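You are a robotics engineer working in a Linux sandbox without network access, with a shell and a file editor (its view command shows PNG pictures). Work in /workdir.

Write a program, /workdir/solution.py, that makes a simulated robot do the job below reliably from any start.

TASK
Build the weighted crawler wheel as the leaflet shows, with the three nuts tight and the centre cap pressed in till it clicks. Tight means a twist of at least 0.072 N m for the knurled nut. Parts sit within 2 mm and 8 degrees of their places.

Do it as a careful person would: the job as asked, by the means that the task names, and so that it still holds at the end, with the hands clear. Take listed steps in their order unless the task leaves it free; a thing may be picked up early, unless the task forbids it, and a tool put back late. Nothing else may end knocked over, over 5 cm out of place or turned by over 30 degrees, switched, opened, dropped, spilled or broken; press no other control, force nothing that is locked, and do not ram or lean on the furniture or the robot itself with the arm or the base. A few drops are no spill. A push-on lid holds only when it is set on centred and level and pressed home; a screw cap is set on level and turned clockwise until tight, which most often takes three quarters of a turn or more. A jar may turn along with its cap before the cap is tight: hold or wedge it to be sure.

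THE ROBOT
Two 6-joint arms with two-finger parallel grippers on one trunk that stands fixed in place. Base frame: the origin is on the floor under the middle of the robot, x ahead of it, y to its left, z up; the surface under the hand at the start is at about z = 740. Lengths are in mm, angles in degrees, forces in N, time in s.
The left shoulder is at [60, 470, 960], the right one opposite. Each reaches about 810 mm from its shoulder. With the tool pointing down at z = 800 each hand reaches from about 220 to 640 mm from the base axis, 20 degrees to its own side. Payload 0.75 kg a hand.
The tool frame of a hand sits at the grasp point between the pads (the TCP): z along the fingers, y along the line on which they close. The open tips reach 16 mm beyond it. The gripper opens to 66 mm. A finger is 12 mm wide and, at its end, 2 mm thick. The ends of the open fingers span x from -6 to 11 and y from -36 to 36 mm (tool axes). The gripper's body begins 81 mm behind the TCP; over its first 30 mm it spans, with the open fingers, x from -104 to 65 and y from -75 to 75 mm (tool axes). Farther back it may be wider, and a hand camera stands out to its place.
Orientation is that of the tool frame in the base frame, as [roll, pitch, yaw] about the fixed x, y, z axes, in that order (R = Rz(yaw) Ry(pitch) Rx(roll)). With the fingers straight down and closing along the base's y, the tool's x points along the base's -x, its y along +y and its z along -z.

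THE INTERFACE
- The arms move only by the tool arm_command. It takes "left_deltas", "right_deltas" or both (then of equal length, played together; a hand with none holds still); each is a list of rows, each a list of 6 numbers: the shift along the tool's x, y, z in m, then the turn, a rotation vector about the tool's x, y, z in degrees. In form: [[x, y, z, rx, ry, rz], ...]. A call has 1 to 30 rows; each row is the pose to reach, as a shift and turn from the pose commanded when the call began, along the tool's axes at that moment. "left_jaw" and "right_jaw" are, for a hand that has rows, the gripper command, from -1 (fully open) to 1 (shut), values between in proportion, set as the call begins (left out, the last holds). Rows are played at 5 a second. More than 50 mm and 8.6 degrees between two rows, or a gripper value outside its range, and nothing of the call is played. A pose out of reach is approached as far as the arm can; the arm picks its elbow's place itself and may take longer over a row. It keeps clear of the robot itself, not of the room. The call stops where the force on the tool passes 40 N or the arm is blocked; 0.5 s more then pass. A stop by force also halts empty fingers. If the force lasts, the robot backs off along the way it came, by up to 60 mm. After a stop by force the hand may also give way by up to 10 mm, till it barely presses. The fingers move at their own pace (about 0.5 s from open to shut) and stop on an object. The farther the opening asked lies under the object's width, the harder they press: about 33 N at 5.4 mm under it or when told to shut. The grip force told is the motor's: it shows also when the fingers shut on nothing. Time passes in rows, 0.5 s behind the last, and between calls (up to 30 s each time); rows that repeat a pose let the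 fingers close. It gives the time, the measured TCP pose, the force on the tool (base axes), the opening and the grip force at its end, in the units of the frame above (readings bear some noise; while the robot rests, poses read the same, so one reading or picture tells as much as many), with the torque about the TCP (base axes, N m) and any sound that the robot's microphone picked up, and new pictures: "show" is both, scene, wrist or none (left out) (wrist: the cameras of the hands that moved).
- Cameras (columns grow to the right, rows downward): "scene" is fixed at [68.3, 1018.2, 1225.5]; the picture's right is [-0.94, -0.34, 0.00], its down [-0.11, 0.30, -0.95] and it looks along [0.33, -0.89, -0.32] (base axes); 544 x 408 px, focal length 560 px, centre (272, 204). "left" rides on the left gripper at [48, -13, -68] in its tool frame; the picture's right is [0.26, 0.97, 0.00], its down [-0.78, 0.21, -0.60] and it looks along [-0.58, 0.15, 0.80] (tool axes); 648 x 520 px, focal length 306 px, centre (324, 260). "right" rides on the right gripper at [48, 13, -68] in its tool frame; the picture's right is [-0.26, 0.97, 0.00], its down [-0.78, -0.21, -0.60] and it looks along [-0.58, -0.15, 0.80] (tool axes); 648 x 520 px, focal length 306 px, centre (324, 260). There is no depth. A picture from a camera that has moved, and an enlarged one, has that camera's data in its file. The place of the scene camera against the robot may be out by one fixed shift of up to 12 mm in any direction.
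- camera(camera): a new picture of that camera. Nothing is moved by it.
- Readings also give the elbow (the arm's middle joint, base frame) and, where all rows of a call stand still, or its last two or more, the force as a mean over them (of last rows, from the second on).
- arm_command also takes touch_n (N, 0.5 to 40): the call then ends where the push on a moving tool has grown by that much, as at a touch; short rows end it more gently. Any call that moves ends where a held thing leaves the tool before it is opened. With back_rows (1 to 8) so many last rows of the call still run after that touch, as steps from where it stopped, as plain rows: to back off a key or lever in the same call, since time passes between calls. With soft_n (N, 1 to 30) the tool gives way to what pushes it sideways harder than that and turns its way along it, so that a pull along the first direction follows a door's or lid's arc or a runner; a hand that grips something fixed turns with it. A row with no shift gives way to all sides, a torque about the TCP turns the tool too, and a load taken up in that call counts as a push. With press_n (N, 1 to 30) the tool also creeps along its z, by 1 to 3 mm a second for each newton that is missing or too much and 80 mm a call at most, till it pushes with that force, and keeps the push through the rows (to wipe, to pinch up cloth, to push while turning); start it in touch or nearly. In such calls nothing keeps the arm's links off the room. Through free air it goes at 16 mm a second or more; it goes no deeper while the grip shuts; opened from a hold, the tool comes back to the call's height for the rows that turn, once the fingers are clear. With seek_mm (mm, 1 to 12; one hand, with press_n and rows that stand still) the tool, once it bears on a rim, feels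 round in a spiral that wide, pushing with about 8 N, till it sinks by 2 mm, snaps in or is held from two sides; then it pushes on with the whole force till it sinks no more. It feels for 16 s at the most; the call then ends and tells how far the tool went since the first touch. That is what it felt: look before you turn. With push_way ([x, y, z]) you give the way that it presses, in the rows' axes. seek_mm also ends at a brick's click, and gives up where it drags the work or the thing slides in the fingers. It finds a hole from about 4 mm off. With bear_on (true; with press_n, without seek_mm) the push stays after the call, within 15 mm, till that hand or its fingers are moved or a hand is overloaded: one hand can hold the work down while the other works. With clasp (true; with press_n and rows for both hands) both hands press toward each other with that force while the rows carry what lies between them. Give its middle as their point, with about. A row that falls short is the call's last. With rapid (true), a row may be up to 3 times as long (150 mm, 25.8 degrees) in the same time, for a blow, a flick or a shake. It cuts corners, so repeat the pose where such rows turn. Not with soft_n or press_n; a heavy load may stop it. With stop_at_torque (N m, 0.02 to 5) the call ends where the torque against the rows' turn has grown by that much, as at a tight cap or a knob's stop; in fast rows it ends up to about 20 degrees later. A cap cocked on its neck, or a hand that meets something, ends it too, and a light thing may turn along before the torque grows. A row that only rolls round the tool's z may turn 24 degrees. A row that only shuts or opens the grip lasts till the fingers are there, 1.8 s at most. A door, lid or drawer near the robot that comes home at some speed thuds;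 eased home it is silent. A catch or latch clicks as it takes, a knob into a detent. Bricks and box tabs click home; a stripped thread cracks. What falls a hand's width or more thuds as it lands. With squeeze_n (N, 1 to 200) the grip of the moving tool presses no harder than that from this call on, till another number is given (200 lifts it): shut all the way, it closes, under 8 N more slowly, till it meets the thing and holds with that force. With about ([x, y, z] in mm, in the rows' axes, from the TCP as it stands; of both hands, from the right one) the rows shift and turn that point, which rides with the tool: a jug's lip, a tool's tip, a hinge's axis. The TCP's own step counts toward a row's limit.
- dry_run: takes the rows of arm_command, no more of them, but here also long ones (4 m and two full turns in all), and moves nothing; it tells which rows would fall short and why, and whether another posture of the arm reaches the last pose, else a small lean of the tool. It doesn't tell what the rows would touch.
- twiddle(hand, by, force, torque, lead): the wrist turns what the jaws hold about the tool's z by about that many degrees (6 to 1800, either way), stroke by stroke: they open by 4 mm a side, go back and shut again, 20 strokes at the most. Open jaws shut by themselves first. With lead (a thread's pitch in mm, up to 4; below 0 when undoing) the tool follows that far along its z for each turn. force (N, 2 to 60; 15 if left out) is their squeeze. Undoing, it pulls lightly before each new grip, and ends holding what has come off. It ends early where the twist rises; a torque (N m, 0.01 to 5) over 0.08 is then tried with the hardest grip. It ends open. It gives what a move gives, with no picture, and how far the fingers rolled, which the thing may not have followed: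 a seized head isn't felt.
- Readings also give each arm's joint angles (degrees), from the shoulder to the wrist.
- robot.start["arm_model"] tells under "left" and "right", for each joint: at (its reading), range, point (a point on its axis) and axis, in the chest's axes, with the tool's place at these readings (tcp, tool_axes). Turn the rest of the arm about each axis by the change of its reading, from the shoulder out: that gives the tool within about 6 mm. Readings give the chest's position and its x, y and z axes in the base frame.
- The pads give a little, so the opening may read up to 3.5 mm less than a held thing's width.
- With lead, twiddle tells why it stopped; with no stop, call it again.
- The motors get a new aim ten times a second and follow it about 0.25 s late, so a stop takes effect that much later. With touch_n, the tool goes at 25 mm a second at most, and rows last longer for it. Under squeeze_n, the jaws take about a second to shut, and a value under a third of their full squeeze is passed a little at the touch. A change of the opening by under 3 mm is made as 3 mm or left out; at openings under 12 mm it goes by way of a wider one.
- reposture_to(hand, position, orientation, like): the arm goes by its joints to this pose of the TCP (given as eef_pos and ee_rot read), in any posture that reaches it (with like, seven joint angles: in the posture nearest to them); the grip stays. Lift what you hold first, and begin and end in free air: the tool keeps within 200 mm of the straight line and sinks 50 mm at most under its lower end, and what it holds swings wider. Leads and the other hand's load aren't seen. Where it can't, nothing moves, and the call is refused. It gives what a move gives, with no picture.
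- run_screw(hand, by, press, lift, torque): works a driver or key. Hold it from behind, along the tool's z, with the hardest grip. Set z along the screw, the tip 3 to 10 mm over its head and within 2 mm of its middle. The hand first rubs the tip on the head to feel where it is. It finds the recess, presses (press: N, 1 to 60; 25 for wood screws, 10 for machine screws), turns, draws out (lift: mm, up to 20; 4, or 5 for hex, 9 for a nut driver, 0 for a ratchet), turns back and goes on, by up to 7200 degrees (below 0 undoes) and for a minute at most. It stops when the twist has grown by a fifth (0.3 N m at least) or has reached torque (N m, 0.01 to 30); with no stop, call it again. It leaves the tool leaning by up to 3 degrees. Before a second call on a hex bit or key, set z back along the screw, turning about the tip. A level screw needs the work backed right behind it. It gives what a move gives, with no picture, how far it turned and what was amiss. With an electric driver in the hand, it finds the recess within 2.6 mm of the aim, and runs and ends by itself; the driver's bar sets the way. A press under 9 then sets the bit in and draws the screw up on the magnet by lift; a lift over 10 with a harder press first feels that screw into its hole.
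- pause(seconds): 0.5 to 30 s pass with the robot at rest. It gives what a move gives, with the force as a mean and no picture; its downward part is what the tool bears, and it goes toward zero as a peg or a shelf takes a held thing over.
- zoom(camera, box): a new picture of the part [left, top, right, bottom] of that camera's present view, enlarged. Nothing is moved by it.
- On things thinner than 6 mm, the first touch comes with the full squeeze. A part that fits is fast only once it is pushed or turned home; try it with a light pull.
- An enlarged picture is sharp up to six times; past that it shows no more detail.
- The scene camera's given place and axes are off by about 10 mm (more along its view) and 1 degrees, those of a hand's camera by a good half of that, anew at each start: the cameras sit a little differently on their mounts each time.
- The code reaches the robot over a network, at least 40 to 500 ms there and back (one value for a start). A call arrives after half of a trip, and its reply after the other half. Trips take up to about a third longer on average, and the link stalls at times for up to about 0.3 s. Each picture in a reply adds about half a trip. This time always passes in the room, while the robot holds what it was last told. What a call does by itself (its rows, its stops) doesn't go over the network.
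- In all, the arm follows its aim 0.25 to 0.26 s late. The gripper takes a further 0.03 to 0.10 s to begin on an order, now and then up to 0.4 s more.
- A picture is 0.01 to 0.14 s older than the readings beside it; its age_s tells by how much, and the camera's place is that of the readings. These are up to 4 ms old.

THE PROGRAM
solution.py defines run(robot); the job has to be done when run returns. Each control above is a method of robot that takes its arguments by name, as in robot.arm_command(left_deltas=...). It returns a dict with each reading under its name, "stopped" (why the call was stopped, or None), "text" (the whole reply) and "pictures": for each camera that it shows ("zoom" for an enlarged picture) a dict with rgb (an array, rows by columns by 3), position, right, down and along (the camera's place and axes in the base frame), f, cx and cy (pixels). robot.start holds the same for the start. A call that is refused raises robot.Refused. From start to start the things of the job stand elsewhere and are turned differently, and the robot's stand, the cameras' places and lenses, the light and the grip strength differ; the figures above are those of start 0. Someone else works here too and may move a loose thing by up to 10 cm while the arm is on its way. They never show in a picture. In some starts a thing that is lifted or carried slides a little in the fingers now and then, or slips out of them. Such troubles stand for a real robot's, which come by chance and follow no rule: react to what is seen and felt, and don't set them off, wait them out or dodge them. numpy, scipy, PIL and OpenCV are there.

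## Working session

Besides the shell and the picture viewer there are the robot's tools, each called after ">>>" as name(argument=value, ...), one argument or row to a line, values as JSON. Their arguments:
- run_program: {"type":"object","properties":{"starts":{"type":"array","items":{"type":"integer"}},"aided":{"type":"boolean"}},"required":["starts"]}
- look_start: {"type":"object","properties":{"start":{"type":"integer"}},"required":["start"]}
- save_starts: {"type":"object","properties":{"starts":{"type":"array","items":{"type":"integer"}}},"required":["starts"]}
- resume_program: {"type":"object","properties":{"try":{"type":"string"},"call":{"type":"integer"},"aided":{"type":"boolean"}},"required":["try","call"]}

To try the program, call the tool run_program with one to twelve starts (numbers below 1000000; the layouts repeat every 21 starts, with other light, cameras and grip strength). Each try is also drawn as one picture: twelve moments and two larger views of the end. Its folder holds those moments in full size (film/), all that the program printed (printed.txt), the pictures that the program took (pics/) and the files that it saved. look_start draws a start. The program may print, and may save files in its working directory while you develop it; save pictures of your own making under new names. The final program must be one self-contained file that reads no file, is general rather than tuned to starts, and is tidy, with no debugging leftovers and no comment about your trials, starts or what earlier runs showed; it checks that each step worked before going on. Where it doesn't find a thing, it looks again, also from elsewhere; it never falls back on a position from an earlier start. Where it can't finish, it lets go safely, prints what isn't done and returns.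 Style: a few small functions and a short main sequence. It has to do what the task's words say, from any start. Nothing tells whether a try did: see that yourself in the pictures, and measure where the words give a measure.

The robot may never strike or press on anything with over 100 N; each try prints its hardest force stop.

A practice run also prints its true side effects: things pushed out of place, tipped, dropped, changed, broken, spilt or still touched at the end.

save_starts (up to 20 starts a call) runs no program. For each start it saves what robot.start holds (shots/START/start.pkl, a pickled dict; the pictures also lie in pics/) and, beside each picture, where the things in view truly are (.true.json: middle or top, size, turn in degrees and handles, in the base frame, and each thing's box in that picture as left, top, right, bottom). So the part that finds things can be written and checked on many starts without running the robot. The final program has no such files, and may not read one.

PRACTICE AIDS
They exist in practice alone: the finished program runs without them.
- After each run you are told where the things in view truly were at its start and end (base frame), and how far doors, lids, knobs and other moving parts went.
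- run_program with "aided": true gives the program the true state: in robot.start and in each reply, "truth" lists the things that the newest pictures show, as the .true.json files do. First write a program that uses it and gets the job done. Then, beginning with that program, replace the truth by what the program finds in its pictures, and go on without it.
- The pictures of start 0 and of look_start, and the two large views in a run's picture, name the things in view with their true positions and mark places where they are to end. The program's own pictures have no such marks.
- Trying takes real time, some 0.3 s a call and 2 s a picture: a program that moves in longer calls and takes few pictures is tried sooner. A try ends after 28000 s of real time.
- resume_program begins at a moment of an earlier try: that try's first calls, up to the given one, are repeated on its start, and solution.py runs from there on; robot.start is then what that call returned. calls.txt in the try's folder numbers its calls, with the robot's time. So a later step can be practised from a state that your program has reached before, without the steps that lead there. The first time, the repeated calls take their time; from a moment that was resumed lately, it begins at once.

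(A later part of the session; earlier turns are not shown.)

```bash
cd /workdir; cat src/h_nuts.py src/i_main.py
```

```text
# ---------------------------------------------------------------- the nuts and the cap

TWIST, LEAST_TWIST = .12, .09  # N m: well over the 0.072 asked for, as the arm feels a twist only roughly
THREAD = .7
ROLLS = np.arange(-160, 151, 10)
HAND_BOXES = np.array([(-7, 12, 20, 16), (-14, 16, 29, 0), (-21, 21, 39, -20), (-25, 21, 44, -37),
                       (-46, 52, 92, -67), (24, 79, 42, -47), (-124, -18, 48, -89)])


def start_thread(arm):
    """Give the held nut its first third of a turn, gently; the fingers may well slip off it."""
    with suppress(Trouble):
        arm.jaws(0, squeeze_n=10)
        arm.wind(120, 8.3)


def stroke(cell, arm, stud, first, by, step, twist=TWIST):
    """Grip the last nut afresh and turn it; gives how far the hand turned, and whether the twist stopped it.

    The hand bears down a little, or the nut would lift the wheel off the bench."""
    descend(arm, over(cell, arm, stud, RING_TOP + 5.5, first))
    start, height = arm.q[5], cell.fitted[-1][1][2, 3]
    try:
        arm.bear(6, wait=4, opening=0)
        stopped = gripping(arm, NUTS.width) and arm.wind(by, step, stop_at_torque=twist)
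        dbg('   stroke', step, stopped, arm.q[5] - start, arm.opening, origin(inv(cell.barrel.pose @ shift(stud)) @ arm.pose @ shift(TIP)), arm.robot.last[arm.side + '_ft_force'], arm.robot.last[arm.side + '_gripper_force'])
    finally:
        turned, gripped = arm.q[5] - start, gripping(arm, NUTS.width)
        cell.fitted[-1] = NUTS, shift((*stud[:2], max(RING_TOP, height - THREAD * turned / 360)))
        arm.line(*[arm.pose] * 3, up(12) @ arm.pose, opening=24)
    if arm.unsure:
        arm.aim = arm.q - sag(arm.q)
    arm.roll(first)
    if not gripped:
        raise Trouble('the fingers have lost hold of a nut')
    return turned, stopped


def clearance(points):
    """How far points, in a tool's frame, keep from that hand, a margin round its body and the space behind it."""
    x, y, z = np.moveaxis(points[..., None, :], -1, 0)
    back, front, side, low = HAND_BOXES.T
    gaps = np.maximum(0, [np.maximum(back - x, x - front), abs(y) - side, z - low])
    return norm(gaps, axis=0).min((-1, -2))


def withdrawn(tool):
    return up(25) @ tool @ up(-50)


def holding_poses(cell, stud):
    """Ways to lay the shut fingertips on the ring across from a stud."""
    aside, yaw, tilt, spin = grid((-20, -10, 0, 10, 20), range(-75, 76, 15), (56, 64, 68, 72), range(-180, 180, 15))
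    spots = carry(cell.barrel.pose, polar(24, heading(-stud) + aside, RING_TOP))
    tools = shift(spots) @ rz(heading(origin(cell.barrel.pose) - spots) + yaw) @ ry(180 - tilt) @ rz(spin) @ shift(-TIP)
    dip = spots[:, 2] - carry(tools, hand_skin(0)[:-len(BODY_SKIN)])[..., 2].min(1)
    tools = up(dip) @ tools
    tall = cell.relief() * (cell.relief() > cell.barrel.pose[2, 3] + RING_TOP + 3)
    return tools[(dip < 5) & (intrusion(cell.relief(without=cell.barrel), up(-8) @ tools, 0, 4) == 0)
                 & (intrusion(tall, up(-1) @ tools, 0, 2) == 0)]


def plan_hold(cell, stud):
    """Which hand can hold the wheel and at what pose, and which can turn the nut by 90 degrees and from what roll."""
    tools, plans = holding_poses(cell, stud), []
    for holder, turner in (cell.arms, cell.arms[::-1]):
        q = holder.joints(tools)
        fit = (slack(q) > 0) & (slack(holder.joints(withdrawn(tools))) > 0)
        turning = over(cell, turner, stud, RING_TOP + 5, ROLLS)
        for tool, cost in zip(tools[fit], strain(q[fit]) / 3):
            room = sliding_window_view(clearance(carry(inv(turning) @ tool, hand_skin(0))), 10).min(1)
            if room.max() > 3 and slack(turner.joints(turning)).max() > -1:
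                plans.append((room.max() - cost, holder, tool, turner, ROLLS[np.argmax(room)]))
    return max(plans, key=lambda option: option[0])[1:] if plans else None


def run_down(cell, stud):
    """Spin the last nut down to a little short of the ring; gives the plan for holding the wheel.

    As long as there is no such plan, the nut is turned on, so that it takes the wheel along."""
    arm = nearest_arm(cell, carry(cell.barrel.pose, [stud])[0])
    for count in range(24):
        high = cell.fitted[-1][1][2, 3] > RING_TOP + .3
        hold = not high and plan_hold(cell, stud)
        if hold:
            return hold
        if not count:
            travel(cell, arm, over(cell, arm, stud, STUD_TIP + 14, -125), opening=24)
        check_wheel(cell, arm); dbg('   TRUTH', wheel_truth())
        stroke(cell, arm, stud, -125, *((245, 8.3) if high else (55, 4, 1)))
    raise Trouble('a nut does not run down its stud')


def press_down(arm):
    """Press on what lies under the fingertips until the arm reads about 15 N."""
    for force in (7, 10, 13, 16):
        reading = arm.bear(force)[arm.side + '_ft_force'][2]
        dbg('   press', force, reading, origin(arm.pose @ shift(TIP)))
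        if reading > 14:
            return


def turn_tight(cell, holder, arm, stud, first):
    """Turn the last nut by slow strokes till it resists with the twist asked, and soon again in a fresh grip.

    The late strokes ask for less, as weak fingers slip round the nut."""
    stopped = False
    for count, twist in enumerate(np.interp(range(16), (4, 9), (TWIST, LEAST_TWIST))):
        if stopped or not count:
            press_down(holder)
        sight_wheel(cell, arm, 7); dbg('   TRUTH', wheel_truth())
        before, (turned, stopped) = stopped, stroke(cell, arm, stud, first, 92, 3, float(twist))
        if before and stopped and turned < 50:
            print(f'A nut is tight: it resists {twist:.3f} N m.')
            return
    raise Trouble('a nut is not tight yet')


def tighten(cell, stud):
    """Run the last nut down, and make it tight while the other hand keeps the wheel from turning along."""
    holder, hold, arm, first = run_down(cell, stud)
    travel(cell, holder, withdrawn(hold), opening=0)
    holder.line(*up(np.array([25, 10, 5, 2, 0, -2])) @ hold)
    arm.parked = False
    above = raised(cell, arm, over(cell, arm, stud, STUD_TIP + 14, first))
    away = shift(polar(120, heading(SHOULDER[arm.side] - origin(above))))
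    try:
        swing(cell, arm, away @ above, opening=24)
        arm.line(above)
        check_wheel(cell, arm)
        turn_tight(cell, holder, arm, stud, first)
        dbg('   TIGHT', bool(sight_wheel(cell, arm, 7))); dbg('   TRUTH', wheel_truth())
    finally:
        arm.line(raised(cell, arm, arm.pose), away @ raised(cell, arm, arm.pose))
        holder.line(up(12) @ holder.pose, withdrawn(hold))
    cell.fitted[-1] = NUTS, shift(stud) @ up(RING_TOP)


def click_home(arm):
    """Press the held cap in, harder each time, till it clicks."""
    for force in (6, 10, 14, 18, 23):
        if not arm.snapped:
            arm.bear(force)
            dbg('   click', force, arm.robot.last[arm.side + '_ft_force'], origin(arm.pose @ arm.load.grip))
    arm.line(arm.pose)
    if not arm.snapped:
        raise Trouble('the cap does not click')


# ---------------------------------------------------------------- the job

def put_in(cell, arm, place):
    """Put the held part into its place and let go of it."""
    part, kind = arm.load, arm.load.kind
    try:
        insert(cell, arm, place)
        if kind is NUTS:
            start_thread(arm)
        if kind is CAPS:
            click_home(arm)
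    except Trouble:  # a part that has left the fingers over its place may still have slid in
        dbg('!!!! TROUBLE in insert', traceback.format_exc())
        if gripping(arm, part.width) or norm(foot(cell, arm, shift(place))[:2]) > 5 or kind is CAPS and not arm.snapped:
            raise
    cell.loose.remove(part)
    with suppress(Trouble):
        let_go(cell, arm, 12 if kind is FACES else GAP)


def fit_part(cell, kind, place):
    """Fetch a part, put it into its place on the wheel and see that it sits there."""
    if astray(cell) and all(fitted in (HUBS, SLUGS) for fitted, _ in cell.fitted):
        bring_barrel(cell)
    arm = fetch(cell, kind)
    part, rest = arm.load, shift(place) @ up(kind.rest)
    put_in(cell, arm, place)
    seated = sits(cell, arm, kind, rest)
    if not seated and kind in (FACES, RINGS):
        push_home(cell, arm, kind)
        seated = sits(cell, arm, kind, rest)
    if not seated:
        cell.lose(part)
        raise Trouble(f'the {kind.name} does not sit in its place')


def fit_nut(cell, stud):
    """Put a nut on a stud, unless one still sits there from the last try, and make it tight."""
    kind, rest = cell.fitted[-1]
    if kind is not NUTS or norm((origin(rest) - stud)[:2]) > 1:
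        fit_part(cell, NUTS, stud)
    elif not sits(cell, nearest_arm(cell, cell.barrel.middle), *cell.fitted.pop()):
        cell.lose(Part(NUTS, cell.barrel.pose @ rest))
        raise Trouble('a nut has come off its stud')
    tighten(cell, stud)


def recover(cell):
    """After a setback, empty the hands, make sure of the wheel's place and look for what has gone missing."""
    for arm in cell.arms:
        free_hand(cell, arm)
    if len({s[0] for s in cell.sightings}) == 2:
        find_wheel(cell)
    if cell.wanted in BY_SIZE:
        find_again(cell)


def attempt(cell, name, step, *arguments):
    """Do a step, with up to nine more tries; tells whether it was done."""
    for tries in range(10):
        try:
            if tries:
                recover(cell)
            step(cell, *arguments)
            return True
        except FAULTS as fault:
            dbg('!!!! TROUBLE', fault, traceback.format_exc())
            print(f'Could not {name}: {fault}.')
            cell.setbacks += 1
    return False


def plan():
    """The steps in the leaflet's order, each as its name, its function and the function's arguments."""
    steps = [('learn the arms', learn_arms), ('find the parts', survey), ('set the barrel up', bring_barrel)]
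    for kind in HUBS, SLUGS, FACES, TYRES, RINGS:
        steps += [(f'fit a {kind.name}', fit_part, kind, place) for place in kind.places]
    steps += [('fit a nut and tighten it', fit_nut, stud) for stud in STUDS]
    return steps + [('press the centre cap in', fit_part, CAPS, CAPS.places[0])]


def stand_clear(cell):
    """Put down whatever is still held, and take both hands away from the work."""
    for arm, action in product(cell.arms, (free_hand, park)):
        with suppress(*FAULTS):
            action(cell, arm)


def run(robot):
    cell, steps = Cell(robot), plan()
    while steps and attempt(cell, *steps[0]):
        steps.pop(0)
    stand_clear(cell)
    print('Not done: ' + '; '.join(step[0] for step in steps) if steps else 'The wheel is built.')
```

```bash
cd /workdir; cat src/e_survey.py src/g_build.py
```

```text
# ---------------------------------------------------------------- finding the parts

LOOKOUTS = np.array([(x, y, TABLE) for y, way in ((-130, -1), (-410, 1), (410, -1), (130, 1))
                     for x in (270, 400, 530, 670)[::way]])


def look_at(cell, arm, point):
    """Turn the camera on a point of the bench, past the fingers and from as steeply as the arm can manage."""
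    tilt, spin, distance = grid(range(-10, 50, 5), range(-60, 61, 15), (300, 340, 380))
    aims = shift(carry(arm.mount, np.outer(distance, (0, -.37, .93))))
    poses = pointing(arm.side, point, tilt, 0, spin) @ inv(aims)
    cost = abs(tilt) + abs(distance - 340) / 6 + abs(spin - 50 * np.sin(2 * cell.setbacks)) / 3
    travel(cell, arm, poses[np.argmin(cost + 100 * np.maximum(0, 5 - slack(arm.joints(poses))))], opening=66)


def tones(rgb):
    """Redness, yellowness and lightness."""
    return np.log(np.float32(rgb) + 8) @ np.array([[1, 0, 0], [-1, 1, 1], [0, -1, 0]], np.float32)


def flatten(view):
    """The picture's tones on the bench's map, against those of the wood, which the arm keeps; and what it covers."""
    spots = np.dstack([*(np.indices(CELLS) * PITCH + CORNER[:, None, None]), np.full(CELLS, BOARD)])
    rays = origin(view.camera) - spots
    seen = (rays[..., 2] > .6 * norm(rays, axis=2)) & (spots[..., 0] > STAND_FRONT + 15)
    seen[seen] = ~view.hides(spots[seen], 3)
    flat = cv2.warpPerspective(tones(view.rgb), view.plane(spots[0, 0], PITCH)[:, (1, 0, 2)], CELLS[::-1],
                               flags=cv2.INTER_LINEAR | cv2.WARP_INVERSE_MAP)
    light = flat[seen & (flat[..., 2] > np.percentile(flat[seen, 2], 90) - .5)]
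    warmth = light[:, 0] + light[:, 1]
    view.arm.wood = np.median(light[abs(warmth - np.percentile(warmth, 88)) < .1], 0)
    return flat - view.arm.wood, seen


def opened(mask, margin):
    """A mask without what is thinner than twice the margin."""
    return grown(1 - grown(np.uint8(mask == 0), margin), margin)


def closed(mask, margin):
    return 1 - opened(mask == 0, margin)


def colours(view):
    """Which squares of the bench's map show which colour in a picture; the leaflet and all behind it is paper."""
    flat, seen = flatten(view)
    red, yellow, light = np.moveaxis(flat, -1, 0)
    neutral = np.hypot(red + .1, yellow + .2) < .1
    paper = opened(seen & neutral & (light > -.6), 6)
    paper[:(BACK - CORNER[0]) // PITCH] = 0
    paper = grown(closed(np.maximum.accumulate(paper), 50), 2) > 0
    masks = {'board': np.hypot(red + .38, yellow + .32) < .14,
             'wood': (abs(red) < .12) & (abs(yellow) < .17) & ~neutral,
             'red': (red > .7) & (yellow < .1), 'blue': yellow < -.52, 'grey': neutral & (light > -.7),
             'brass': (yellow - red / 2 > .16) & (red < .36),
             'dark': (light < -.65) & (abs(red + .1) < .2) & (abs(yellow + .1) < .3)}
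    masks['steel'] = masks['dark'] | neutral & (light < -.2)
    gaudy = closed(seen & (masks['blue'] | masks['brass'] & (light > -.4)), 4)
    _, labels, stats, _ = cv2.connectedComponentsWithStats(gaudy)
    leads = grown(np.uint8((stats[labels, 2:4].max(-1) * PITCH > 70) & (labels > 0)), 4)
    wood = opened(seen & (light > -.5) & (masks['board'] | masks['wood']), 8)
    bench = (footprint(np.argwhere(wood) * PITCH + CORNER) > leads) & seen & ~paper
    return {'seen': seen, 'paper': paper & seen, **{name: mask & bench for name, mask in masks.items()}}


def along_ray(view, points, z):
    """Where the camera's rays through the points meet a level."""
    eye = origin(view.camera)
    return eye + (points - eye) * (z - eye[2]) / (points[..., 2:] - eye[2])


def blobs(cell, view, masks, kind):
    """The middles of the patches that could be a part of this kind, and are no known part."""
    known = np.zeros(CELLS, np.uint8)
    for shape, T in cell.things():
        known |= footprint(along_ray(view, carry(T, shape.skin), BOARD))
    mask = opened(closed(masks[kind.colour], 2 if kind.small else 4) > grown(known, 6), 2)
    _, labels, stats, centres = cv2.connectedComponentsWithStats(mask)
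    cut = set(labels[grown(np.uint8(~masks['seen']), 2) > 0]) if kind.small else ()
    for k, (*_, width, height, area) in enumerate(stats * (1, 1, PITCH, PITCH, PITCH**2)):
        sized = kind.area[0] < area < kind.area[1] and max(width, height) < 4 * kind.shape.radius + 40
        if k and k not in cut and sized:
            yield along_ray(view, np.r_[centres[k, ::-1] * PITCH + CORNER, BOARD], 743 + min(kind.shape.height, 24) / 2)


def chart(cell, pictures):
    """Enter the boards, the holders on them and the leaflet into the bench's map."""
    votes = {name: sum(np.int32(masks[name]) for masks in pictures) for name in pictures[0]}
    boards = np.zeros(CELLS, np.uint8)
    painted = opened(votes['board'] > votes['wood'], 4)
    for outline in cv2.findContours(painted, cv2.RETR_EXTERNAL, cv2.CHAIN_APPROX_NONE)[0]:
        if cv2.contourArea(outline) * PITCH**2 > 3000:
            cv2.fillConvexPoly(boards, np.int32(cv2.boxPoints(cv2.minAreaRect(outline)).round()), 1)
    holders = opened((votes['wood'] > votes['board']) > grown(1 - boards, 8), 2)
    behind = np.cumsum(np.maximum.accumulate(opened(2 * votes['paper'] > votes['seen'], 8)), 0) * PITCH
    heights = [grown(boards, 2) * BOARD, holders * (BOARD + 9), TABLE + LEAFLET_SLOPE * np.minimum(behind, 200)]
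    cell.ground = np.float32(np.max([cell.ground, *heights], 0))


def upright(T, shape):
    """The pose with its lean taken out, about the shape's middle."""
    return shift(origin(T @ shift(shape.middle))) @ rz(heading(T[:, 0])) @ shift(-shape.middle)


def rested(kind, T):
    """A measured pose put into the form that the grips are laid out for."""
    if kind.reversible and lean(T) > 120:
        T = kind.turned_over(T)
    if lean(T) < (18 if kind.small else 2):
        return upright(T, kind.shape)
    return T @ rz(heading(T[2, :2])) if kind.small and not kind.repeat else T


def guesses(kind, middle, usual):
    """The usual ways, or the less usual ones, in which a part may rest with its middle at a point."""
    turns = rz(np.arange(0, kind.repeat or 1, 10))
    if kind.small:
        yaw, pitch = grid(range(0, 180 if kind.reversible else 360, 15), [90] if usual else [25, 50, 70, 110, 135, 160])
        turns = np.concatenate([turns @ ry(0 if usual else 180), rz(yaw) @ ry(pitch) @ rz(30)])
    elif not usual:
        turns = (turn(polar(14, ALL_ROUND[::3]))[:, None] @ turns).reshape(-1, 4, 4)
    return shift(middle) @ turns @ shift(-kind.shape.middle)


def frame_width(shape):
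    """How many mm a picture must span to show the whole shape."""
    return 2.4 * np.hypot(shape.radius, shape.height / 2) + 12


def steely(view, T):
    """Tells whether the picture is the colour of steel where a nut at T would be."""
    hull = cv2.convexHull(np.int32(view.project(carry(T, NUT.skin))))
    inside = cv2.fillConvexPoly(np.uint8(0 * view.rgb[..., 0]), hull, 1)
    return inside.any() and norm((np.median(tones(view.rgb[inside > 0]), 0) - view.arm.wood)[:2] - (-.06, -.16)) < .125


def unstriped(view, point):
    """The view with little left of a nut but its outline and its ends, since its knurls pass for edges."""
    size = 2 * int(1.25 * view.f / norm(point - origin(view.camera))) + 1
    dull = cv2.morphologyEx(view.rgb, cv2.MORPH_OPEN, cv2.getStructuringElement(cv2.MORPH_ELLIPSE, (size, size)))
    warmth = np.clip(70 + 2 * (view.rgb + 8.) @ (1, 0, -np.exp(view.arm.wood[:2].sum() - .3)), 0, 255)
    plain = copy(view)
    plain.rgb = np.dstack([warmth, warmth, dull.mean(2)])
    return plain


def knurled(view, T):
    """The share of the side of a nut at T that shows stripes along its axis."""
    _, at, normal = view.outline(KNURLS, T)
    return view.nearest_edges(at, normal, 3)[1].mean() if len(at) else 0.0


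def locate_lying_nut(view, middle, reach):
    """The best fit of a lying nut, and its score. Its outline is nearly square, so each quarter turn is tried."""
    plain = unstriped(view, middle)
    T, _ = locate(plain, NUT, guesses(NUTS, middle, True), reach, RESTING)
    middle = along_ray(view, origin(T @ shift(NUT.middle)), middle[2])
    poses = shift(middle) @ rz(heading(T[:, 2]) + np.arange(0, 360, 90)) @ ry(90) @ shift(-NUT.middle)
    fits = [refine([(view, NUT)], locate(plain, NUT, T[None], 4, RESTING)[0], RESTING, (3, 2, 2)) for T in poses]
    return max(((T, score - .5 * (1 - knurled(view, T))) for T, score in fits), key=lambda fit: fit[1])


def observe(arm, part, reach=14, bar=.55):
    """Measure how a loose part rests; tells whether it was seen with a score over the bar."""
    middle = np.maximum(part.middle, (-np.inf, -np.inf, TABLE + 3))
    view = snap(arm, middle, frame_width(part.shape) + 1.5 * reach)
    T, score = locate(view, part.shape, guesses(part.kind, middle, True), reach, RESTING)
    if .3 < score < .7:
        other, rival = locate(view, part.shape, guesses(part.kind, middle, False), reach, RESTING)
        T, score = (other, rival) if rival > max(score + .05, .7 * part.kind.small) else (T, score)
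    if part.kind is NUTS and score < .82 and not steely(view, T):
        score = -score
    elif part.kind is NUTS and 45 < lean(T) < 135:
        T, score = locate_lying_nut(view, middle, reach)
    dbg('   observe', part.kind.name, arm.side, 0., score if score > bar else -abs(score), origin(T @ shift(part.shape.middle)), origin(T @ shift(part.shape.middle)) - part.middle, lean(T), nearest_truth(part.kind, T)); show(view, [(part.shape, T)])
    if score > bar:
        part.pose, part.score = rested(part.kind, T), score
    return score > bar


def nearest_arm(cell, point):
    return min(cell.arms, key=lambda arm: norm(point - SHOULDER[arm.side]))


def register(cell, arm, kind, middles, bar):
    """Enter the new parts of a kind that the camera sees near these points."""
    for middle in middles:
        part = Part(kind, shift(middle - kind.shape.middle))
        if observe(arm, part, 12 + kind.shape.radius / 2, bar if kind.small else .55) and not cell.has_twin(part):
            cell.loose.append(part)


def search(cell, point, kinds, bar=.69):
    """Look at a point of the bench and enter the new parts of these kinds that show there; gives the colours seen."""
    arm = nearest_arm(cell, point)
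    look_at(cell, arm, point)
    view = snap(arm)
    masks = colours(view)
    for kind in kinds:
        register(cell, arm, kind, blobs(cell, view, masks, kind), bar)
    return masks


def survey(cell):
    """Look over the whole bench for the parts and for what stands in the way."""
    chart(cell, [search(cell, point, BY_SIZE) for point in LOOKOUTS])


def fallen(cell, shape, points, without=None):
    """Where the middle of a shape would be that has fallen at these points."""
    return np.c_[points[:, :2], lookup(cell.relief(without), points) + min(shape.radius, shape.height / 2)]


def search_wheel(cell, kind, bar):
    """Look all over the wheel, where no patch of colour would tell a fallen part."""
    arm = nearest_arm(cell, cell.barrel.middle)
    look_at(cell, arm, cell.barrel.middle)
    radius = max([BARREL.radius] + [fitted.shape.radius for fitted, _ in cell.fitted if kind.small])
    spots = block(range(-54, 55, 18), range(-54, 55, 18), [0])
    spots = carry(cell.barrel.pose, spots[norm(spots, axis=1) < radius - 4])
    register(cell, arm, kind, fallen(cell, kind.shape, spots), bar)


def searches(cell, kind, bar):
    """Search for parts of a kind, outward from where a part was last missed; yields after each look."""
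    last = cell.missed[-1].middle if cell.missed else BENCH_MIDDLE
    for count, point in enumerate([last, *sorted(LOOKOUTS, key=lambda point: norm(point - last))]):
        yield search(cell, point, [kind], bar)
        if count == 2 and cell.barrel:
            yield search_wheel(cell, kind, bar)


def find(cell, kind):
    """The most promising loose part of a kind, and first any that lies on the wheel; searches if none is known."""
    def promise(part):
        return part.score - .2 * cell.misses(part) + (norm((part.middle - SITE)[:2]) < 70)

    for bar, misses in (.69, 1), (.6, 9):
        for _ in chain([None], searches(cell, kind, bar)):
            known = [part for part in cell.loose if part.kind is kind and cell.misses(part) <= misses]
            if known:
                return max(known, key=promise)
        cell.setbacks += 1
    raise Trouble(f'no {kind.name} is to be seen')


def find_again(cell):
    """Look round for the part that has just gone missing, lest something be put on top of it."""
    kind, cell.wanted = cell.wanted, None
    for _ in islice(searches(cell, kind, .69), 5):
        if sum(shape is kind.shape for shape, _ in cell.things()) >= len(kind.places):
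            return


def learn_arms(cell):
    """Learn how each camera sits on its hand, find the barrel, and learn the joints' errors from it."""
    cell.barrel, cell.sightings, cell.places = None, [], []
    for arm in cell.arms:
        arm.error = np.zeros(12)
        arm.posture(arm.joints(stance(arm, 14, 290 + 15 * cell.setbacks)))
        arm.parked = True
        if find_mount(arm) < .6:
            raise Trouble(f'the {arm.side} camera does not see its fingers well')
    cell.barrel, cell.loose = find(cell, BARRELS), []
    cell.barrel.pose = shift((*cell.barrel.middle[:2], TABLE))
    for arm in sorted(cell.arms, key=lambda arm: arm.parked):
        study_barrel(cell, arm, (90, 130, 170), 5)


# ---------------------------------------------------------------- building the wheel

GAP = 4.5  # how much wider than a part the fingers open among the studs


def astray(cell):
    """Tells whether the barrel is off the site, or turned so that a stud points away from the robot."""
    return norm((cell.barrel.middle - SITE)[:2]) > 25 or abs(heading(cell.barrel.pose[:, 0]) % 120 - 67) > 18


def in_the_way(cell):
    return [part for part in cell.loose if norm((part.middle - SITE)[:2]) < part.shape.radius + 75]


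def bring_barrel(cell):
    """Clear the site, where both hands reach pointing straight down, and carry the barrel there."""
    search(cell, SITE, BY_SIZE)
    for part in in_the_way(cell):
        put_down(cell, pick(cell, part)[0])
    if in_the_way(cell):
        raise Trouble('the site is not clear')
    arm, _ = pick(cell, cell.barrel)
    put_down(cell, arm, SITE[None])
    for arm in (arm, cell.arms[arm is cell.arms[0]]):
        study_barrel(cell, arm, (70, 100, 140), 4)


def vantage(cell, arm, T):
    """A pose beside T from which the camera sees much of the wheel past the fingers and their load."""
    points = carry(cell.barrel.pose, cell.guide().edges(np.array([0, 1, 150]))[:, :3])

    def worth(step):
        q = arm.joints(T @ shift(step))
        return min(.8, 1 - View(arm, q).hides(points).mean()) - norm(step) / 400 - (slack(q) < 0)

    return T @ shift(max(block(range(-60, 31, 10), range(-90, 91, 15), [0]), key=worth))


def levelled(T):
    """The pose set flat on the table."""
    return shift((*origin(T)[:2], TABLE)) @ rz(heading(T[:, 0]))


def sight_wheel(cell, arm, reach):
    """Measure the wheel's place, which may be off by `reach`; gives the picture if the wheel was seen within that."""
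    guide, turns = cell.guide(), np.arange(-21, 22, 7) if reach < 10 else np.arange(-56, 60, 7)
    view = snap(arm, origin(cell.barrel.pose @ up(guide.height - 15)), 74 + 2 * reach)
    prior = levelled(cell.barrel.pose)
    T, score = locate(view, guide, prior @ rz(turns), reach, UPRIGHT)
    dbg('   wheel', reach, score, origin(T), lean(T), origin(T) - origin(cell.barrel.pose), rotvec(T @ inv(cell.barrel.pose))); show(view, [(guide, T)])
    if score > .5 and norm(origin(T - prior)[:2]) < reach:
        cell.barrel.pose = T
        return view
    return None


def check_wheel(cell, arm):
    """Measure the wheel's place from close by, with a wider search if it has been moved; gives the picture."""
    view = sight_wheel(cell, arm, 7) or sight_wheel(cell, arm, 45) and sight_wheel(cell, arm, 7)
    if not view:
        raise Trouble('the wheel is not where it was')
    return view


def find_wheel(cell):
    """Look for the wheel from high above."""
    arm = nearest_arm(cell, cell.barrel.middle)
    look_at(cell, arm, cell.barrel.middle)
    if not (sight_wheel(cell, arm, 30) or sight_wheel(cell, arm, 120)):
        raise Trouble('the wheel is not to be seen')


def choose_seat(cell, arm, place):
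    """The held part's pose in the barrel's frame, at no height, with the turn that suits the arm best
    and keeps the opening fingers off the studs and nuts."""
    part, kind = arm.load, arm.load.kind
    seats = shift(place) @ rz(np.arange(0, 360, kind.repeat or 15) - (0 if kind.repeat else grip_yaw(part)))
    q = arm.joints(tool_at(cell, arm, seats, kind.entry))
    if slack(q).max() < -1:
        raise Trouble('the wheel is out of reach')
    tall = (6.5, RING_TOP + 11) if kind is CAPS else (2, STUD_TIP)
    tops = np.vstack([arc(*tall, stud)[:, :3] for stud in STUDS])
    room = off_fingers(carry(part.grip @ inv(seats @ up(kind.entry - (kind.depth or 6))), tops), kind.width + GAP)
    cost = abs(q[:, 5] + 150) if kind is NUTS else strain(q) - 10 * np.minimum(room, 4)
    return seats[np.argmin(cost + 1000 * (slack(q) < -1))]


def line_up(cell, arm, place):
    """Measure the held part against the wheel from above its place; gives its seat."""
    seat = choose_seat(cell, arm, place)
    travel(cell, arm, vantage(cell, arm, raised(cell, arm, tool_at(cell, arm, seat, STUD_TIP))))
    if not check_grip(arm):
        raise Trouble(f'the {arm.load.kind.name} does not sit well in the fingers')
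    check_wheel(cell, arm)
    return seat


def tool_at(cell, arm, seat, height):
    return cell.barrel.pose @ seat @ up(height) @ inv(arm.load.grip)


def foot(cell, arm, seat):
    """Where the held part's foot is, seen from its seat."""
    return origin(inv(cell.barrel.pose @ seat) @ arm.pose @ arm.load.grip)


def peck(cell, arm, seat):
    """Lower the held part gently at its place until it goes in; tells whether it did."""
    kind = arm.load.kind
    arm.line(*tool_at(cell, arm, seat, np.array([STUD_TIP + 12, kind.entry + 9, kind.entry + 4])))
    lead = -.3 * foot(cell, arm, seat) * (1, 1, 0)
    dbg('   over', foot(cell, arm, seat))
    for tries in range(6):
        heights = kind.entry + np.array([4] * 2 * bool(tries) + [3, 2, .5, -1, -3, -4.5])
        arm.line(*tool_at(cell, arm, seat @ shift(lead + polar(.6 * (tries > 1), 137 * tries)), heights))
        off = foot(cell, arm, seat)
        dbg('   peck', off, arm.robot.last[arm.side + '_ft_force'])
        if off[2] < kind.entry - 2.3 if kind is not NUTS else norm(off[:2]) < 1.3:
            return True
        lead -= .35 * np.clip(off, -2, 2) * (1, 1, 0)
    return False


def insert(cell, arm, place):
    """Line the held part up with its place and lower it in."""
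    kind = arm.load.kind
    for _ in range(3):
        seat = line_up(cell, arm, place)
        if peck(cell, arm, seat):
            if kind.depth:
                arm.line(up(kind.entry - kind.depth - foot(cell, arm, seat)[2]) @ arm.pose, speed=3)
                dbg('   deep', foot(cell, arm, seat))
            return holds(arm)
    raise Trouble(f'the {kind.name} does not go into its place')


def over(cell, arm, spot, height, roll=0):
    """The tool straight over a spot of the wheel, with its fingertips at a height and its last joint at `roll`."""
    return pointing(arm.side, carry(cell.barrel.pose, [spot + (0, 0, height)])[0], spin=roll) @ shift(-TIP)


def push_home(cell, arm, kind):
    """Push down, between the studs, on a part that may have stuck on them."""
    cell.barrel.pose = levelled(cell.barrel.pose)
    for spot in -STUDS:
        top = over(cell, arm, spot, kind.rest + kind.shape.height)
        travel(cell, arm, top, opening=0)
        arm.line(*up(np.array([18, -3, 20])) @ top, speed=4)


def in_sight(cell, arm, kind, rest):
    """Tells whether the camera sees a part at its rest on the wheel."""
    edges, top = cell.guide(Shape([crown(kind.shape, rest)])), rest @ up(kind.shape.height)
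    view = check_wheel(cell, arm)
    pose, score = refine([(view, edges)], cell.barrel.pose, np.array([2., 2, 2, 1, 1, 1]))
    seen, due = origin(inv(view.camera) @ np.array([pose, cell.barrel.pose]) @ top)
    miss = norm(seen * due[2] / seen[2] - due)
    dbg('   sits', kind.name, score, miss, cell.barrel.pose[2, 3], lean(cell.barrel.pose), nearest_truth(kind, cell.barrel.pose @ rest)); show(view, [(edges, pose)])
    return score > (.62 if kind.small else .45) and miss < 1.6 and cell.barrel.pose[2, 3] < TABLE + 4


def sits(cell, arm, kind, rest):
    """Enter a part as fitted if it shows at its rest, from here or from elsewhere; tells whether it does."""
    cell.fitted.append((kind, rest))
    for T in [arm.pose] + viewpoints(cell, arm, origin(cell.barrel.pose @ rest @ up(kind.shape.height)), (60,), 3):
        with suppress(Trouble):
            travel(cell, arm, T, opening=66)
            if in_sight(cell, arm, kind, rest):
                dbg('   SITS', kind.name, True)
                return True
    cell.fitted.pop()
    return False
```

```bash
cd /workdir; cat src/b_shapes.py src/c_vision.py
```

```text
# ---------------------------------------------------------------- the shapes of the parts and the hand

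def arc(radius, z, centre=(0, 0, 0), start=0, stop=360):
    """Points on a level arc and their tangents."""
    count = int(4 + (10 + 2.2 * radius) * (stop - start) / 360)
    a = start + (stop - start) * (np.arange(count) + .5) / count
    return np.c_[polar(radius, a, z) + centre, polar(1, a + 90)]


def segment(a, b, count=None):
    a, b = np.array(a, float), np.array(b, float)
    count = count or int(3 + norm(b - a) / 1.8)
    return np.c_[np.linspace(a, b, count + 2)[1:-1], np.tile((b - a) / norm(b - a), (count, 1))]


def hexagon(flats, z):
    return [segment(polar(flats / 3**.5, a, z), polar(flats / 3**.5, a + 60, z)) for a in range(0, 360, 60)]


def tube(radius, bottom, top, bore=0.0, at=(0, 0, 0)):
    return np.array([at[0], at[1], bore, radius, bottom, top])


def behind_tube(points, eye, solid, margin):
    """Which points a tube, grown by the margin, hides from the eye."""
    bore, radius, bottom, top = solid[2:] + margin * np.array([-1, 1, -1, 1])
    ray, off = eye - points, points[:, :2] - solid[:2]
    ends = np.sort(np.clip((np.array([[bottom], [top]]) - points[:, 2]) / (ray[:, 2] + 1e-9), 0, 1), 0)
    nearest = np.clip(-(off * ray[:, :2]).sum(1) / (ray[:, :2]**2).sum(1), *ends)
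    away = [norm(off + t[:, None] * ray[:, :2], axis=1) for t in (nearest, *ends)]
    return (ends[1] > ends[0]) & (away[0] < radius) & (np.maximum(away[1], away[2]) > bore)


class Shape:
    """Edges to look for, tubes whose outlines count as edges too, and cores that only hide things."""

    def __init__(self, edges, tubes=(), cores=()):
        self.fixed, self.tubes, self.cores = np.vstack(edges), list(tubes), list(tubes) + list(cores)
        self.radius = norm(self.fixed[:, :2], axis=1).max()
        self.height = self.fixed[:, 2].max()
        self.middle = np.array([0, 0, self.height / 2])
        self.pieces = [np.vstack([arc(r, z, (x, y, 0))[::3, :3] for z in ends]) for x, y, _, r, *ends in self.cores]
        self.skin = np.vstack(self.pieces or [0])

    def hides(self, points, eye, margin):
        hidden = np.zeros(len(points), bool)
        for solid in self.cores:
            hidden |= behind_tube(points, eye, solid, margin)
        return hidden

    def edges(self, eye):
        """The points and tangents that an eye, given in the shape's own frame, can see."""
        found = [self.fixed]
        for x, y, _, radius, bottom, top in self.tubes:
            toward = eye[:2] - (x, y)
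            half = np.degrees(np.arccos(min(1, radius / norm(toward))))
            found += [segment(polar(radius, a, bottom) + (x, y, 0), polar(radius, a, top) + (x, y, 0))
                      for a in heading(toward) + np.array([half, -half]) if half > 35]
        found = np.vstack(found)
        return found[~self.hides(found[:, :3], eye, -.06)]


STUDS = polar(23, np.arange(0, 360, 120))
BORES = polar(17.5, np.arange(30, 390, 60))
DECK, FACE_TOP, RING_TOP, STUD_TIP = 25.8, 39.8, 45.6, 51.0
STUD_TUBES = [t for s in STUDS for t in (tube(1.8, DECK, 42, at=s), tube(2, 43, 49, at=s))]
STUD_TIPS = [arc(1.1, STUD_TIP, s) for s in STUDS]

BARREL = Shape([arc(27.27, DECK), *hexagon(12.85, DECK), *[arc(6, DECK, b) for b in BORES], *STUD_TIPS],
               STUD_TUBES, [tube(27.27, 0, DECK)])
HUB = Shape([*hexagon(12, .4), *hexagon(12, 25.4), *hexagon(11.5, 0), *hexagon(11.5, 25.8),
             arc(2.15, 0), arc(2.15, 25.8),
             *[segment(polar(6.93, a, 0), polar(6.93, a, 25.8), 10) for a in range(0, 360, 60)]],
            [], [tube(6.05, .4, 25.4), tube(5.8, 0, 25.8)])
SLUG = Shape([arc(5.5, .8), arc(5.5, 30.2), arc(4.7, 31), arc(4.7, 0)], [tube(5.5, .8, 30.2)], [tube(4.7, 0, 31)])
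WINDOWS = [edge for a in range(0, 360, 60) for edge in (
    arc(19, 14, start=a + 9, stop=a + 51), segment(polar(9, a + 19.5, 14), polar(19, a + 9, 14)),
    segment(polar(9, a + 40.5, 14), polar(19, a + 51, 14)))]
FACE = Shape([arc(27.3, 14), arc(27.3, 0), arc(4.9, 14), *[arc(2.5, 14, s) for s in STUDS], *WINDOWS],
             [tube(27.3, 0, 14)])
TYRE = Shape([arc(28.4, 38), arc(28.4, 1.5), arc(60.8, 32.7), arc(60.2, 4.6)], [],
             [tube(60.2, 4.6, 32.7, 28.7), tube(50, 1.5, 38, 28.4)])
RING = Shape([*[arc(r, z) for r in (30.9, 18.7) for z in (0, 5.8)], *[arc(2.55, 5.8, s) for s in STUDS]],
             [tube(30.9, 0, 5.8, 18.7)])
NUT = Shape([arc(5.9, 2), arc(5.9, 11), arc(5.3, 0), arc(3, 0), arc(2.2, 11)], [tube(6.5, 2, 11)], [tube(5.3, 0, 2)])
KNURLS = Shape([segment(polar(6.5, a, 3), polar(6.5, a, 10), 4) for a in range(0, 360, 15)], [], NUT.tubes)
CAP = Shape([arc(7.9, 6), arc(7.9, 20), arc(5.95, 22), arc(4.45, .9), arc(3.5, 0), arc(4.45, 6)],
            [tube(7.9, 6, 20), tube(4.45, .9, 6)], [tube(5.95, 20, 22), tube(3.5, 0, .9)])


def crown(shape, T):
    """The upper edges of a shape at the pose T."""
    top = shape.fixed[shape.fixed[:, 2] > shape.height - 5.5]
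    return np.c_[carry(T, top[:, :3]), top[:, 3:] @ T[:3, :3].T]


FACED = Shape([crown(FACE, up(DECK)), *STUD_TIPS], STUD_TUBES)
RINGED = Shape([crown(RING, up(FACE_TOP)), FACED.fixed], STUD_TUBES)

TIP = np.array([3.75, 0, 16.2])
FINGER = np.array([[(8.66, 0, 16.2), (8.66, 1.87, 16.2), (-1.16, 1.87, 16.2), (-1.16, 0, 16.2)],
                   [(15.8, 3.55, -20), (15.8, 17.95, -20), (-14.23, 17.95, -20), (-14.23, 3.55, -20)],
                   [(21, 4, -37), (21, 28, -37), (-21, 28, -37), (-21, 4, -37)],
                   [(20, 4, -52), (20, 33, -52), (-25, 33, -52), (-25, 4, -52)],
                   [(8, 4, -81), (8, 33, -81), (-25, 33, -81), (-25, 4, -81)]])
FINGER_FACES = [ConvexHull(FINGER[k:k + 2].reshape(-1, 3)).equations for k in range(4)]


def behind_fingers(points, eye, opening, margin):
    """Which points the fingers hide from the eye; all in the tool's frame."""
    hidden = np.zeros(len(points), bool)
    for sign, faces in product((1, -1), FINGER_FACES):
        a, b = ((p * (1, sign, 1) - (0, opening / 2, 0)) @ faces[:, :3].T + faces[:, 3] - margin for p in (points, eye))
        t = a / (a - b + 1e-9)
        enter, leave = np.where(a > 0, np.where(b > 0, 2, t), 0).max(1), np.where((a <= 0) & (b > 0), t, 1).min(1)
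        hidden |= enter < leave
    return hidden


def off_fingers(points, opening):
    """About how far the nearest of some points, in the tool's frame, keeps from the fingers."""
    points = np.where((0, 1, 0), abs(points) - opening / 2, points)
    return np.min([(points @ faces[:, :3].T + faces[:, 3]).max(-1) for faces in FINGER_FACES], (0, -1))


def finger_outline(opening, eye):
    """The edges of the two fingertips that stand out against the background."""
    edges = []
    for sign in (1, -1):
        tip, root = (FINGER[:2] + (0, opening / 2, 0)) * (1, sign, 1)
        edges.append(segment(tip[1], root[1]))
        if sign * eye[1] < opening / 2 - 3:
            edges += [segment(tip[0], tip[3]), segment(tip[3], root[3])]
    return Shape(edges)


def block(xs, ys, zs):
    return grid(xs, ys, zs).T


FINGER_SKIN = np.array([[np.interp(-z, -FINGER[:, 0, 2], FINGER[:, k, axis]) for axis in range(3)]
                        for z in (16.2, 13, 9, 4, -2, -10, -20, -37, -52, -81) for k in range(4)]).reshape(-1, 4, 3)
FINGER_SKIN = np.concatenate([FINGER_SKIN, (FINGER_SKIN[:, :2] + FINGER_SKIN[:, :1:-1]) / 2], 1).reshape(-1, 3)
BODY_SKIN = np.vstack([block((-32, 3, 38), np.linspace(-78, 78, 9), (-81, -115)),
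                       block((38, 52, 65), (-28, -14, 0, 14, 28), (-61, -85)),
                       block((-55, -72, -89, -106), (-34, -17, 0, 17, 34), (-103, -130)),
                       block((-35, 0, 35), (-35, 0, 35), (-150, -200))])


def hand_skin(opening):
    """Points all over the hand, in the tool's frame."""
    finger = FINGER_SKIN + (0, opening / 2, 0)
    return np.vstack([finger, finger * (1, -1, 1), BODY_SKIN])


# ---------------------------------------------------------------- measuring in pictures

FREE = np.array([20., 20, 20, 30, 30, 30])
RESTING = np.array([20., 20, 6, 30, 30, 30])
UPRIGHT = np.array([20., 20, 2, .7, .7, 30])


class View:
    """What a hand camera sees, or would see, at some joint readings."""

    def __init__(self, arm, q, rgb=None, f=306, cx=324, cy=260):
        self.rgb, self.f, self.centre = rgb, f, np.array([cx, cy]) - .5
        self.arm, self.q, self.opening, self.tool = arm, q, arm.opening, arm.true(q)
        self.camera = self.tool @ arm.mount
        self.load = arm.load and (arm.load.shape, arm.load.grip)

    def project(self, points):
        local = carry(inv(self.camera), points)
        return local[..., :2] / np.maximum(local[..., 2:], 1e-3) * self.f + self.centre

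    def plane(self, corner, pitch):
        """The homography to the picture from a level grid with its first point at the corner."""
        lens = np.c_[self.f * np.eye(3, 2), (*self.centre, 1)]
        return lens @ (inv(self.camera) @ shift(corner))[:3, (0, 1, 3)] * (pitch, pitch, 1)

    def hides(self, points, margin=.6):
        """Which points lie outside the picture, behind a finger or behind what the fingers hold."""
        hidden = (abs(self.project(points) - (323.5, 259.5)) > (320, 256)).any(1)
        points, eye = carry(inv(self.tool), points), origin(self.arm.mount)
        if self.opening is not None:
            hidden |= behind_fingers(points, eye, self.opening, margin)
        if self.load:
            shape, grip = self.load
            hidden |= shape.hides(carry(inv(grip), points), carry(inv(grip), [eye])[0], margin)
        return hidden

    def outline(self, shape, T):
        """The visible edge points of a shape: in space, in the picture, and their normals there."""
        edges = shape.edges(origin(inv(T) @ self.camera))
        points = carry(T, edges[:, :3])
        seen = ~self.hides(points)
        points, at = points[seen], self.project(points[seen])
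        along = self.project(points + .01 * edges[seen, 3:] @ T[:3, :3].T) - at
        return points, at, along[:, ::-1] * (1, -1) / (norm(along, axis=1, keepdims=True) + 1e-12)

    def nearest_edges(self, at, normal, span):
        """The offset along each normal to the best edge nearby, and how clear that edge is (0 to 1)."""
        steps = np.arange(-span - 1.5, span + 1.6, .5)
        spots = at[:, None] + steps[:, None] * normal[:, None]
        along = normal[:, None, ::-1] * (1, -1)
        image = self.rgb.astype(np.float32)
        profile = np.mean([cv2.remap(image, np.float32(spots + k * along), None, cv2.INTER_LINEAR,
                                     borderMode=cv2.BORDER_REPLICATE) for k in np.linspace(-2.4, 2.4, 5)], 0)
        profile = cv2.GaussianBlur(profile, (7, 1), 1.4)
        slope = norm(profile[:, 2:] - profile[:, :-2], axis=2)
        peak = (slope[:, 1:-1] >= slope[:, :-2]) & (slope[:, 1:-1] > slope[:, 2:])
        contrast = peak * slope[:, 1:-1] / (profile[:, 2:-2].mean(2) + 25)
        best = np.argmax(np.sqrt(contrast) * np.exp(-.5 * (steps[2:-2] / span)**2), 1)
        rows = np.arange(len(at))
        a, b, c = (slope[rows, best + k] for k in range(3))
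        offset = steps[best + 2] + np.clip(.25 * (a - c) / np.minimum(a - 2 * b + c, -1e-6), -.5, .5)
        return offset, np.clip((contrast[rows, best] - .02) / .05, 0, 1)


def refine(sights, T, doubt=FREE, spans=(10, 7, 5, 3, 2, 2), prior=None):
    """Fit the pose T to the edges in the (view, shape) pairs; `doubt` is how far it may be from the prior.

    Gives the pose and the share of the edge points that found a clear edge."""
    prior, middle = T if prior is None else prior, sights[0][1].middle[None]
    for span in spans:
        centre, slopes, offsets, weights = carry(T, middle)[0], [], [], []
        for view, shape in sights:
            points, at, normal = view.outline(shape, T)
            if len(points) < 8:
                return T, 0.0
            offset, weight = view.nearest_edges(at, normal, span)
            nudged = carry(nudge(.01 * np.eye(6), centre), points)
            slopes.append(((view.project(nudged) - at) * normal).sum(2).T / .01)
            offsets.append(offset)
            weights.append(weight)
        J, offset, weight = np.vstack(slopes), np.concatenate(offsets), np.concatenate(weights)
        gone = np.r_[centre - carry(prior, middle)[0], rotvec(T @ inv(prior))]
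        step, scale = np.zeros(6), max(.6, span / 4)
        for _ in range(5):
            w = weight / (1 + ((J @ step - offset) / scale)**2) * 30 / (len(offset) * scale**2)
            step = np.linalg.solve(J.T * w @ J + np.diag(doubt**-2.), J.T * w @ offset - gone / doubt**2)
        T = nudge(step, centre) @ T
    return T, float(np.mean(weight * np.exp(-.5 * ((J @ step - offset) / 1.2)**2)))


def candidates(view, shape, poses, reach):
    """Slide each pose on the level by up to `reach` mm to where its edges match the picture best; best first."""
    centre = carry(poses[0], shape.fixed[:, :3]).mean(0)
    per_mm = view.f / norm(centre - origin(view.camera))
    size = np.hypot(shape.radius, shape.height / 2) + 3
    fine = min(per_mm * 1.5, 12 / size**.55)
    half, wide = int(1.3 * size * fine) + 4, int((1.3 * size + reach) * fine) + 4
    plane = view.plane(centre - (wide / fine, wide / fine, 0), 1 / fine)
    image = cv2.GaussianBlur(np.log(view.rgb.astype(np.float32) + 20), (0, 0), max(.5, .5 * per_mm / fine))
    image = cv2.warpPerspective(image, plane, (2 * wide + 1,) * 2, flags=cv2.INTER_LINEAR | cv2.WARP_INVERSE_MAP,
                                borderMode=cv2.BORDER_REPLICATE)
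    gx, gy = cv2.Sobel(image, -1, 1, 0) / 8, cv2.Sobel(image, -1, 0, 1) / 8
    field = np.dstack([(gx * gx - gy * gy).sum(2), 2 * (gx * gy).sum(2)])
    field = cv2.GaussianBlur(field / ((gx * gx + gy * gy).sum(2)[..., None] + .05**2), (0, 0), .7)
    found = []
    for T in poses:
        _, at, normal = view.outline(shape, T)
        if len(at) >= 8:
            spots, ahead = cv2.perspectiveTransform(np.array([at, at + normal[:, ::-1] * (1, -1)]), inv(plane))
            u, v = np.clip(np.round(spots).astype(int) + half - wide, 0, 2 * half).T
            template = np.zeros((2 * half + 1, 2 * half + 1, 2), np.float32)
            np.add.at(template, (v, u), polar(-1, 2 * heading(ahead - spots))[:, :2] / (len(u) + 10))
            _, score, _, where = cv2.minMaxLoc(cv2.matchTemplate(field, template, cv2.TM_CCORR))
            found.append((score, shift((*np.add(where, half - wide) / fine, 0)) @ T))
    return [T for _, T in sorted(found, key=lambda pair: -pair[0])] or [poses[0]]


def snap(arm, point=None, width=None):
    """A picture from the hand; with a point, enlarged so that it spans about `width` mm there."""
    if point is None:
        picture = arm.robot.camera(camera=arm.side)['pictures'][arm.side]
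    else:
        local = carry(inv(arm.pose @ arm.mount), [point])[0]
        half = np.array([324, 260]) * np.clip(306 * width / local[2] / 520, 1 / 5, 1)
        at = np.clip(local[:2] / local[2] * 306 + (324, 260), half, (648, 520) - half)
        picture = arm.robot.zoom(camera=arm.side, box=np.r_[at - half, at + half].tolist())['pictures']['zoom']
    q = inverse(arm.side, camera_pose(picture) @ inv(arm.told_mount))
    return View(arm, q, *(picture[key] for key in ('rgb', 'f', 'cx', 'cy')))


def locate(view, shape, poses, reach, doubt=FREE):
    """The best fit of a shape near the given poses, and its score."""
    fits = [refine([(view, shape)], T, doubt) for T in candidates(view, shape, poses, reach)[:4]]
    return max(fits, key=lambda fit: fit[1])


def find_mount(arm):
    """Learn where the camera really sits on the hand, from the fingers at three openings."""
    views, fits = {}, []
    for opening in (15, 40, 66):
        arm.jaws(opening)
        views[arm.opening] = view = snap(arm, origin(arm.pose @ up(5)), 110)
        view.camera, view.opening = arm.told_mount, None
    for start in grid((-5, 5), (-5, 5), (-6, 6)).T:
        sights = [(view, finger_outline(opening, origin(arm.told_mount) - start)) for opening, view in views.items()]
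        fits.append(refine(sights, shift(start), np.array([9, 9, 9, .4, .4, .4]), (45, 30, 20, 12, 6, 3, 2), np.eye(4)))
    fingers, score = max(fits, key=lambda fit: fit[1])
    arm.mount = inv(fingers) @ arm.told_mount
    return score
```

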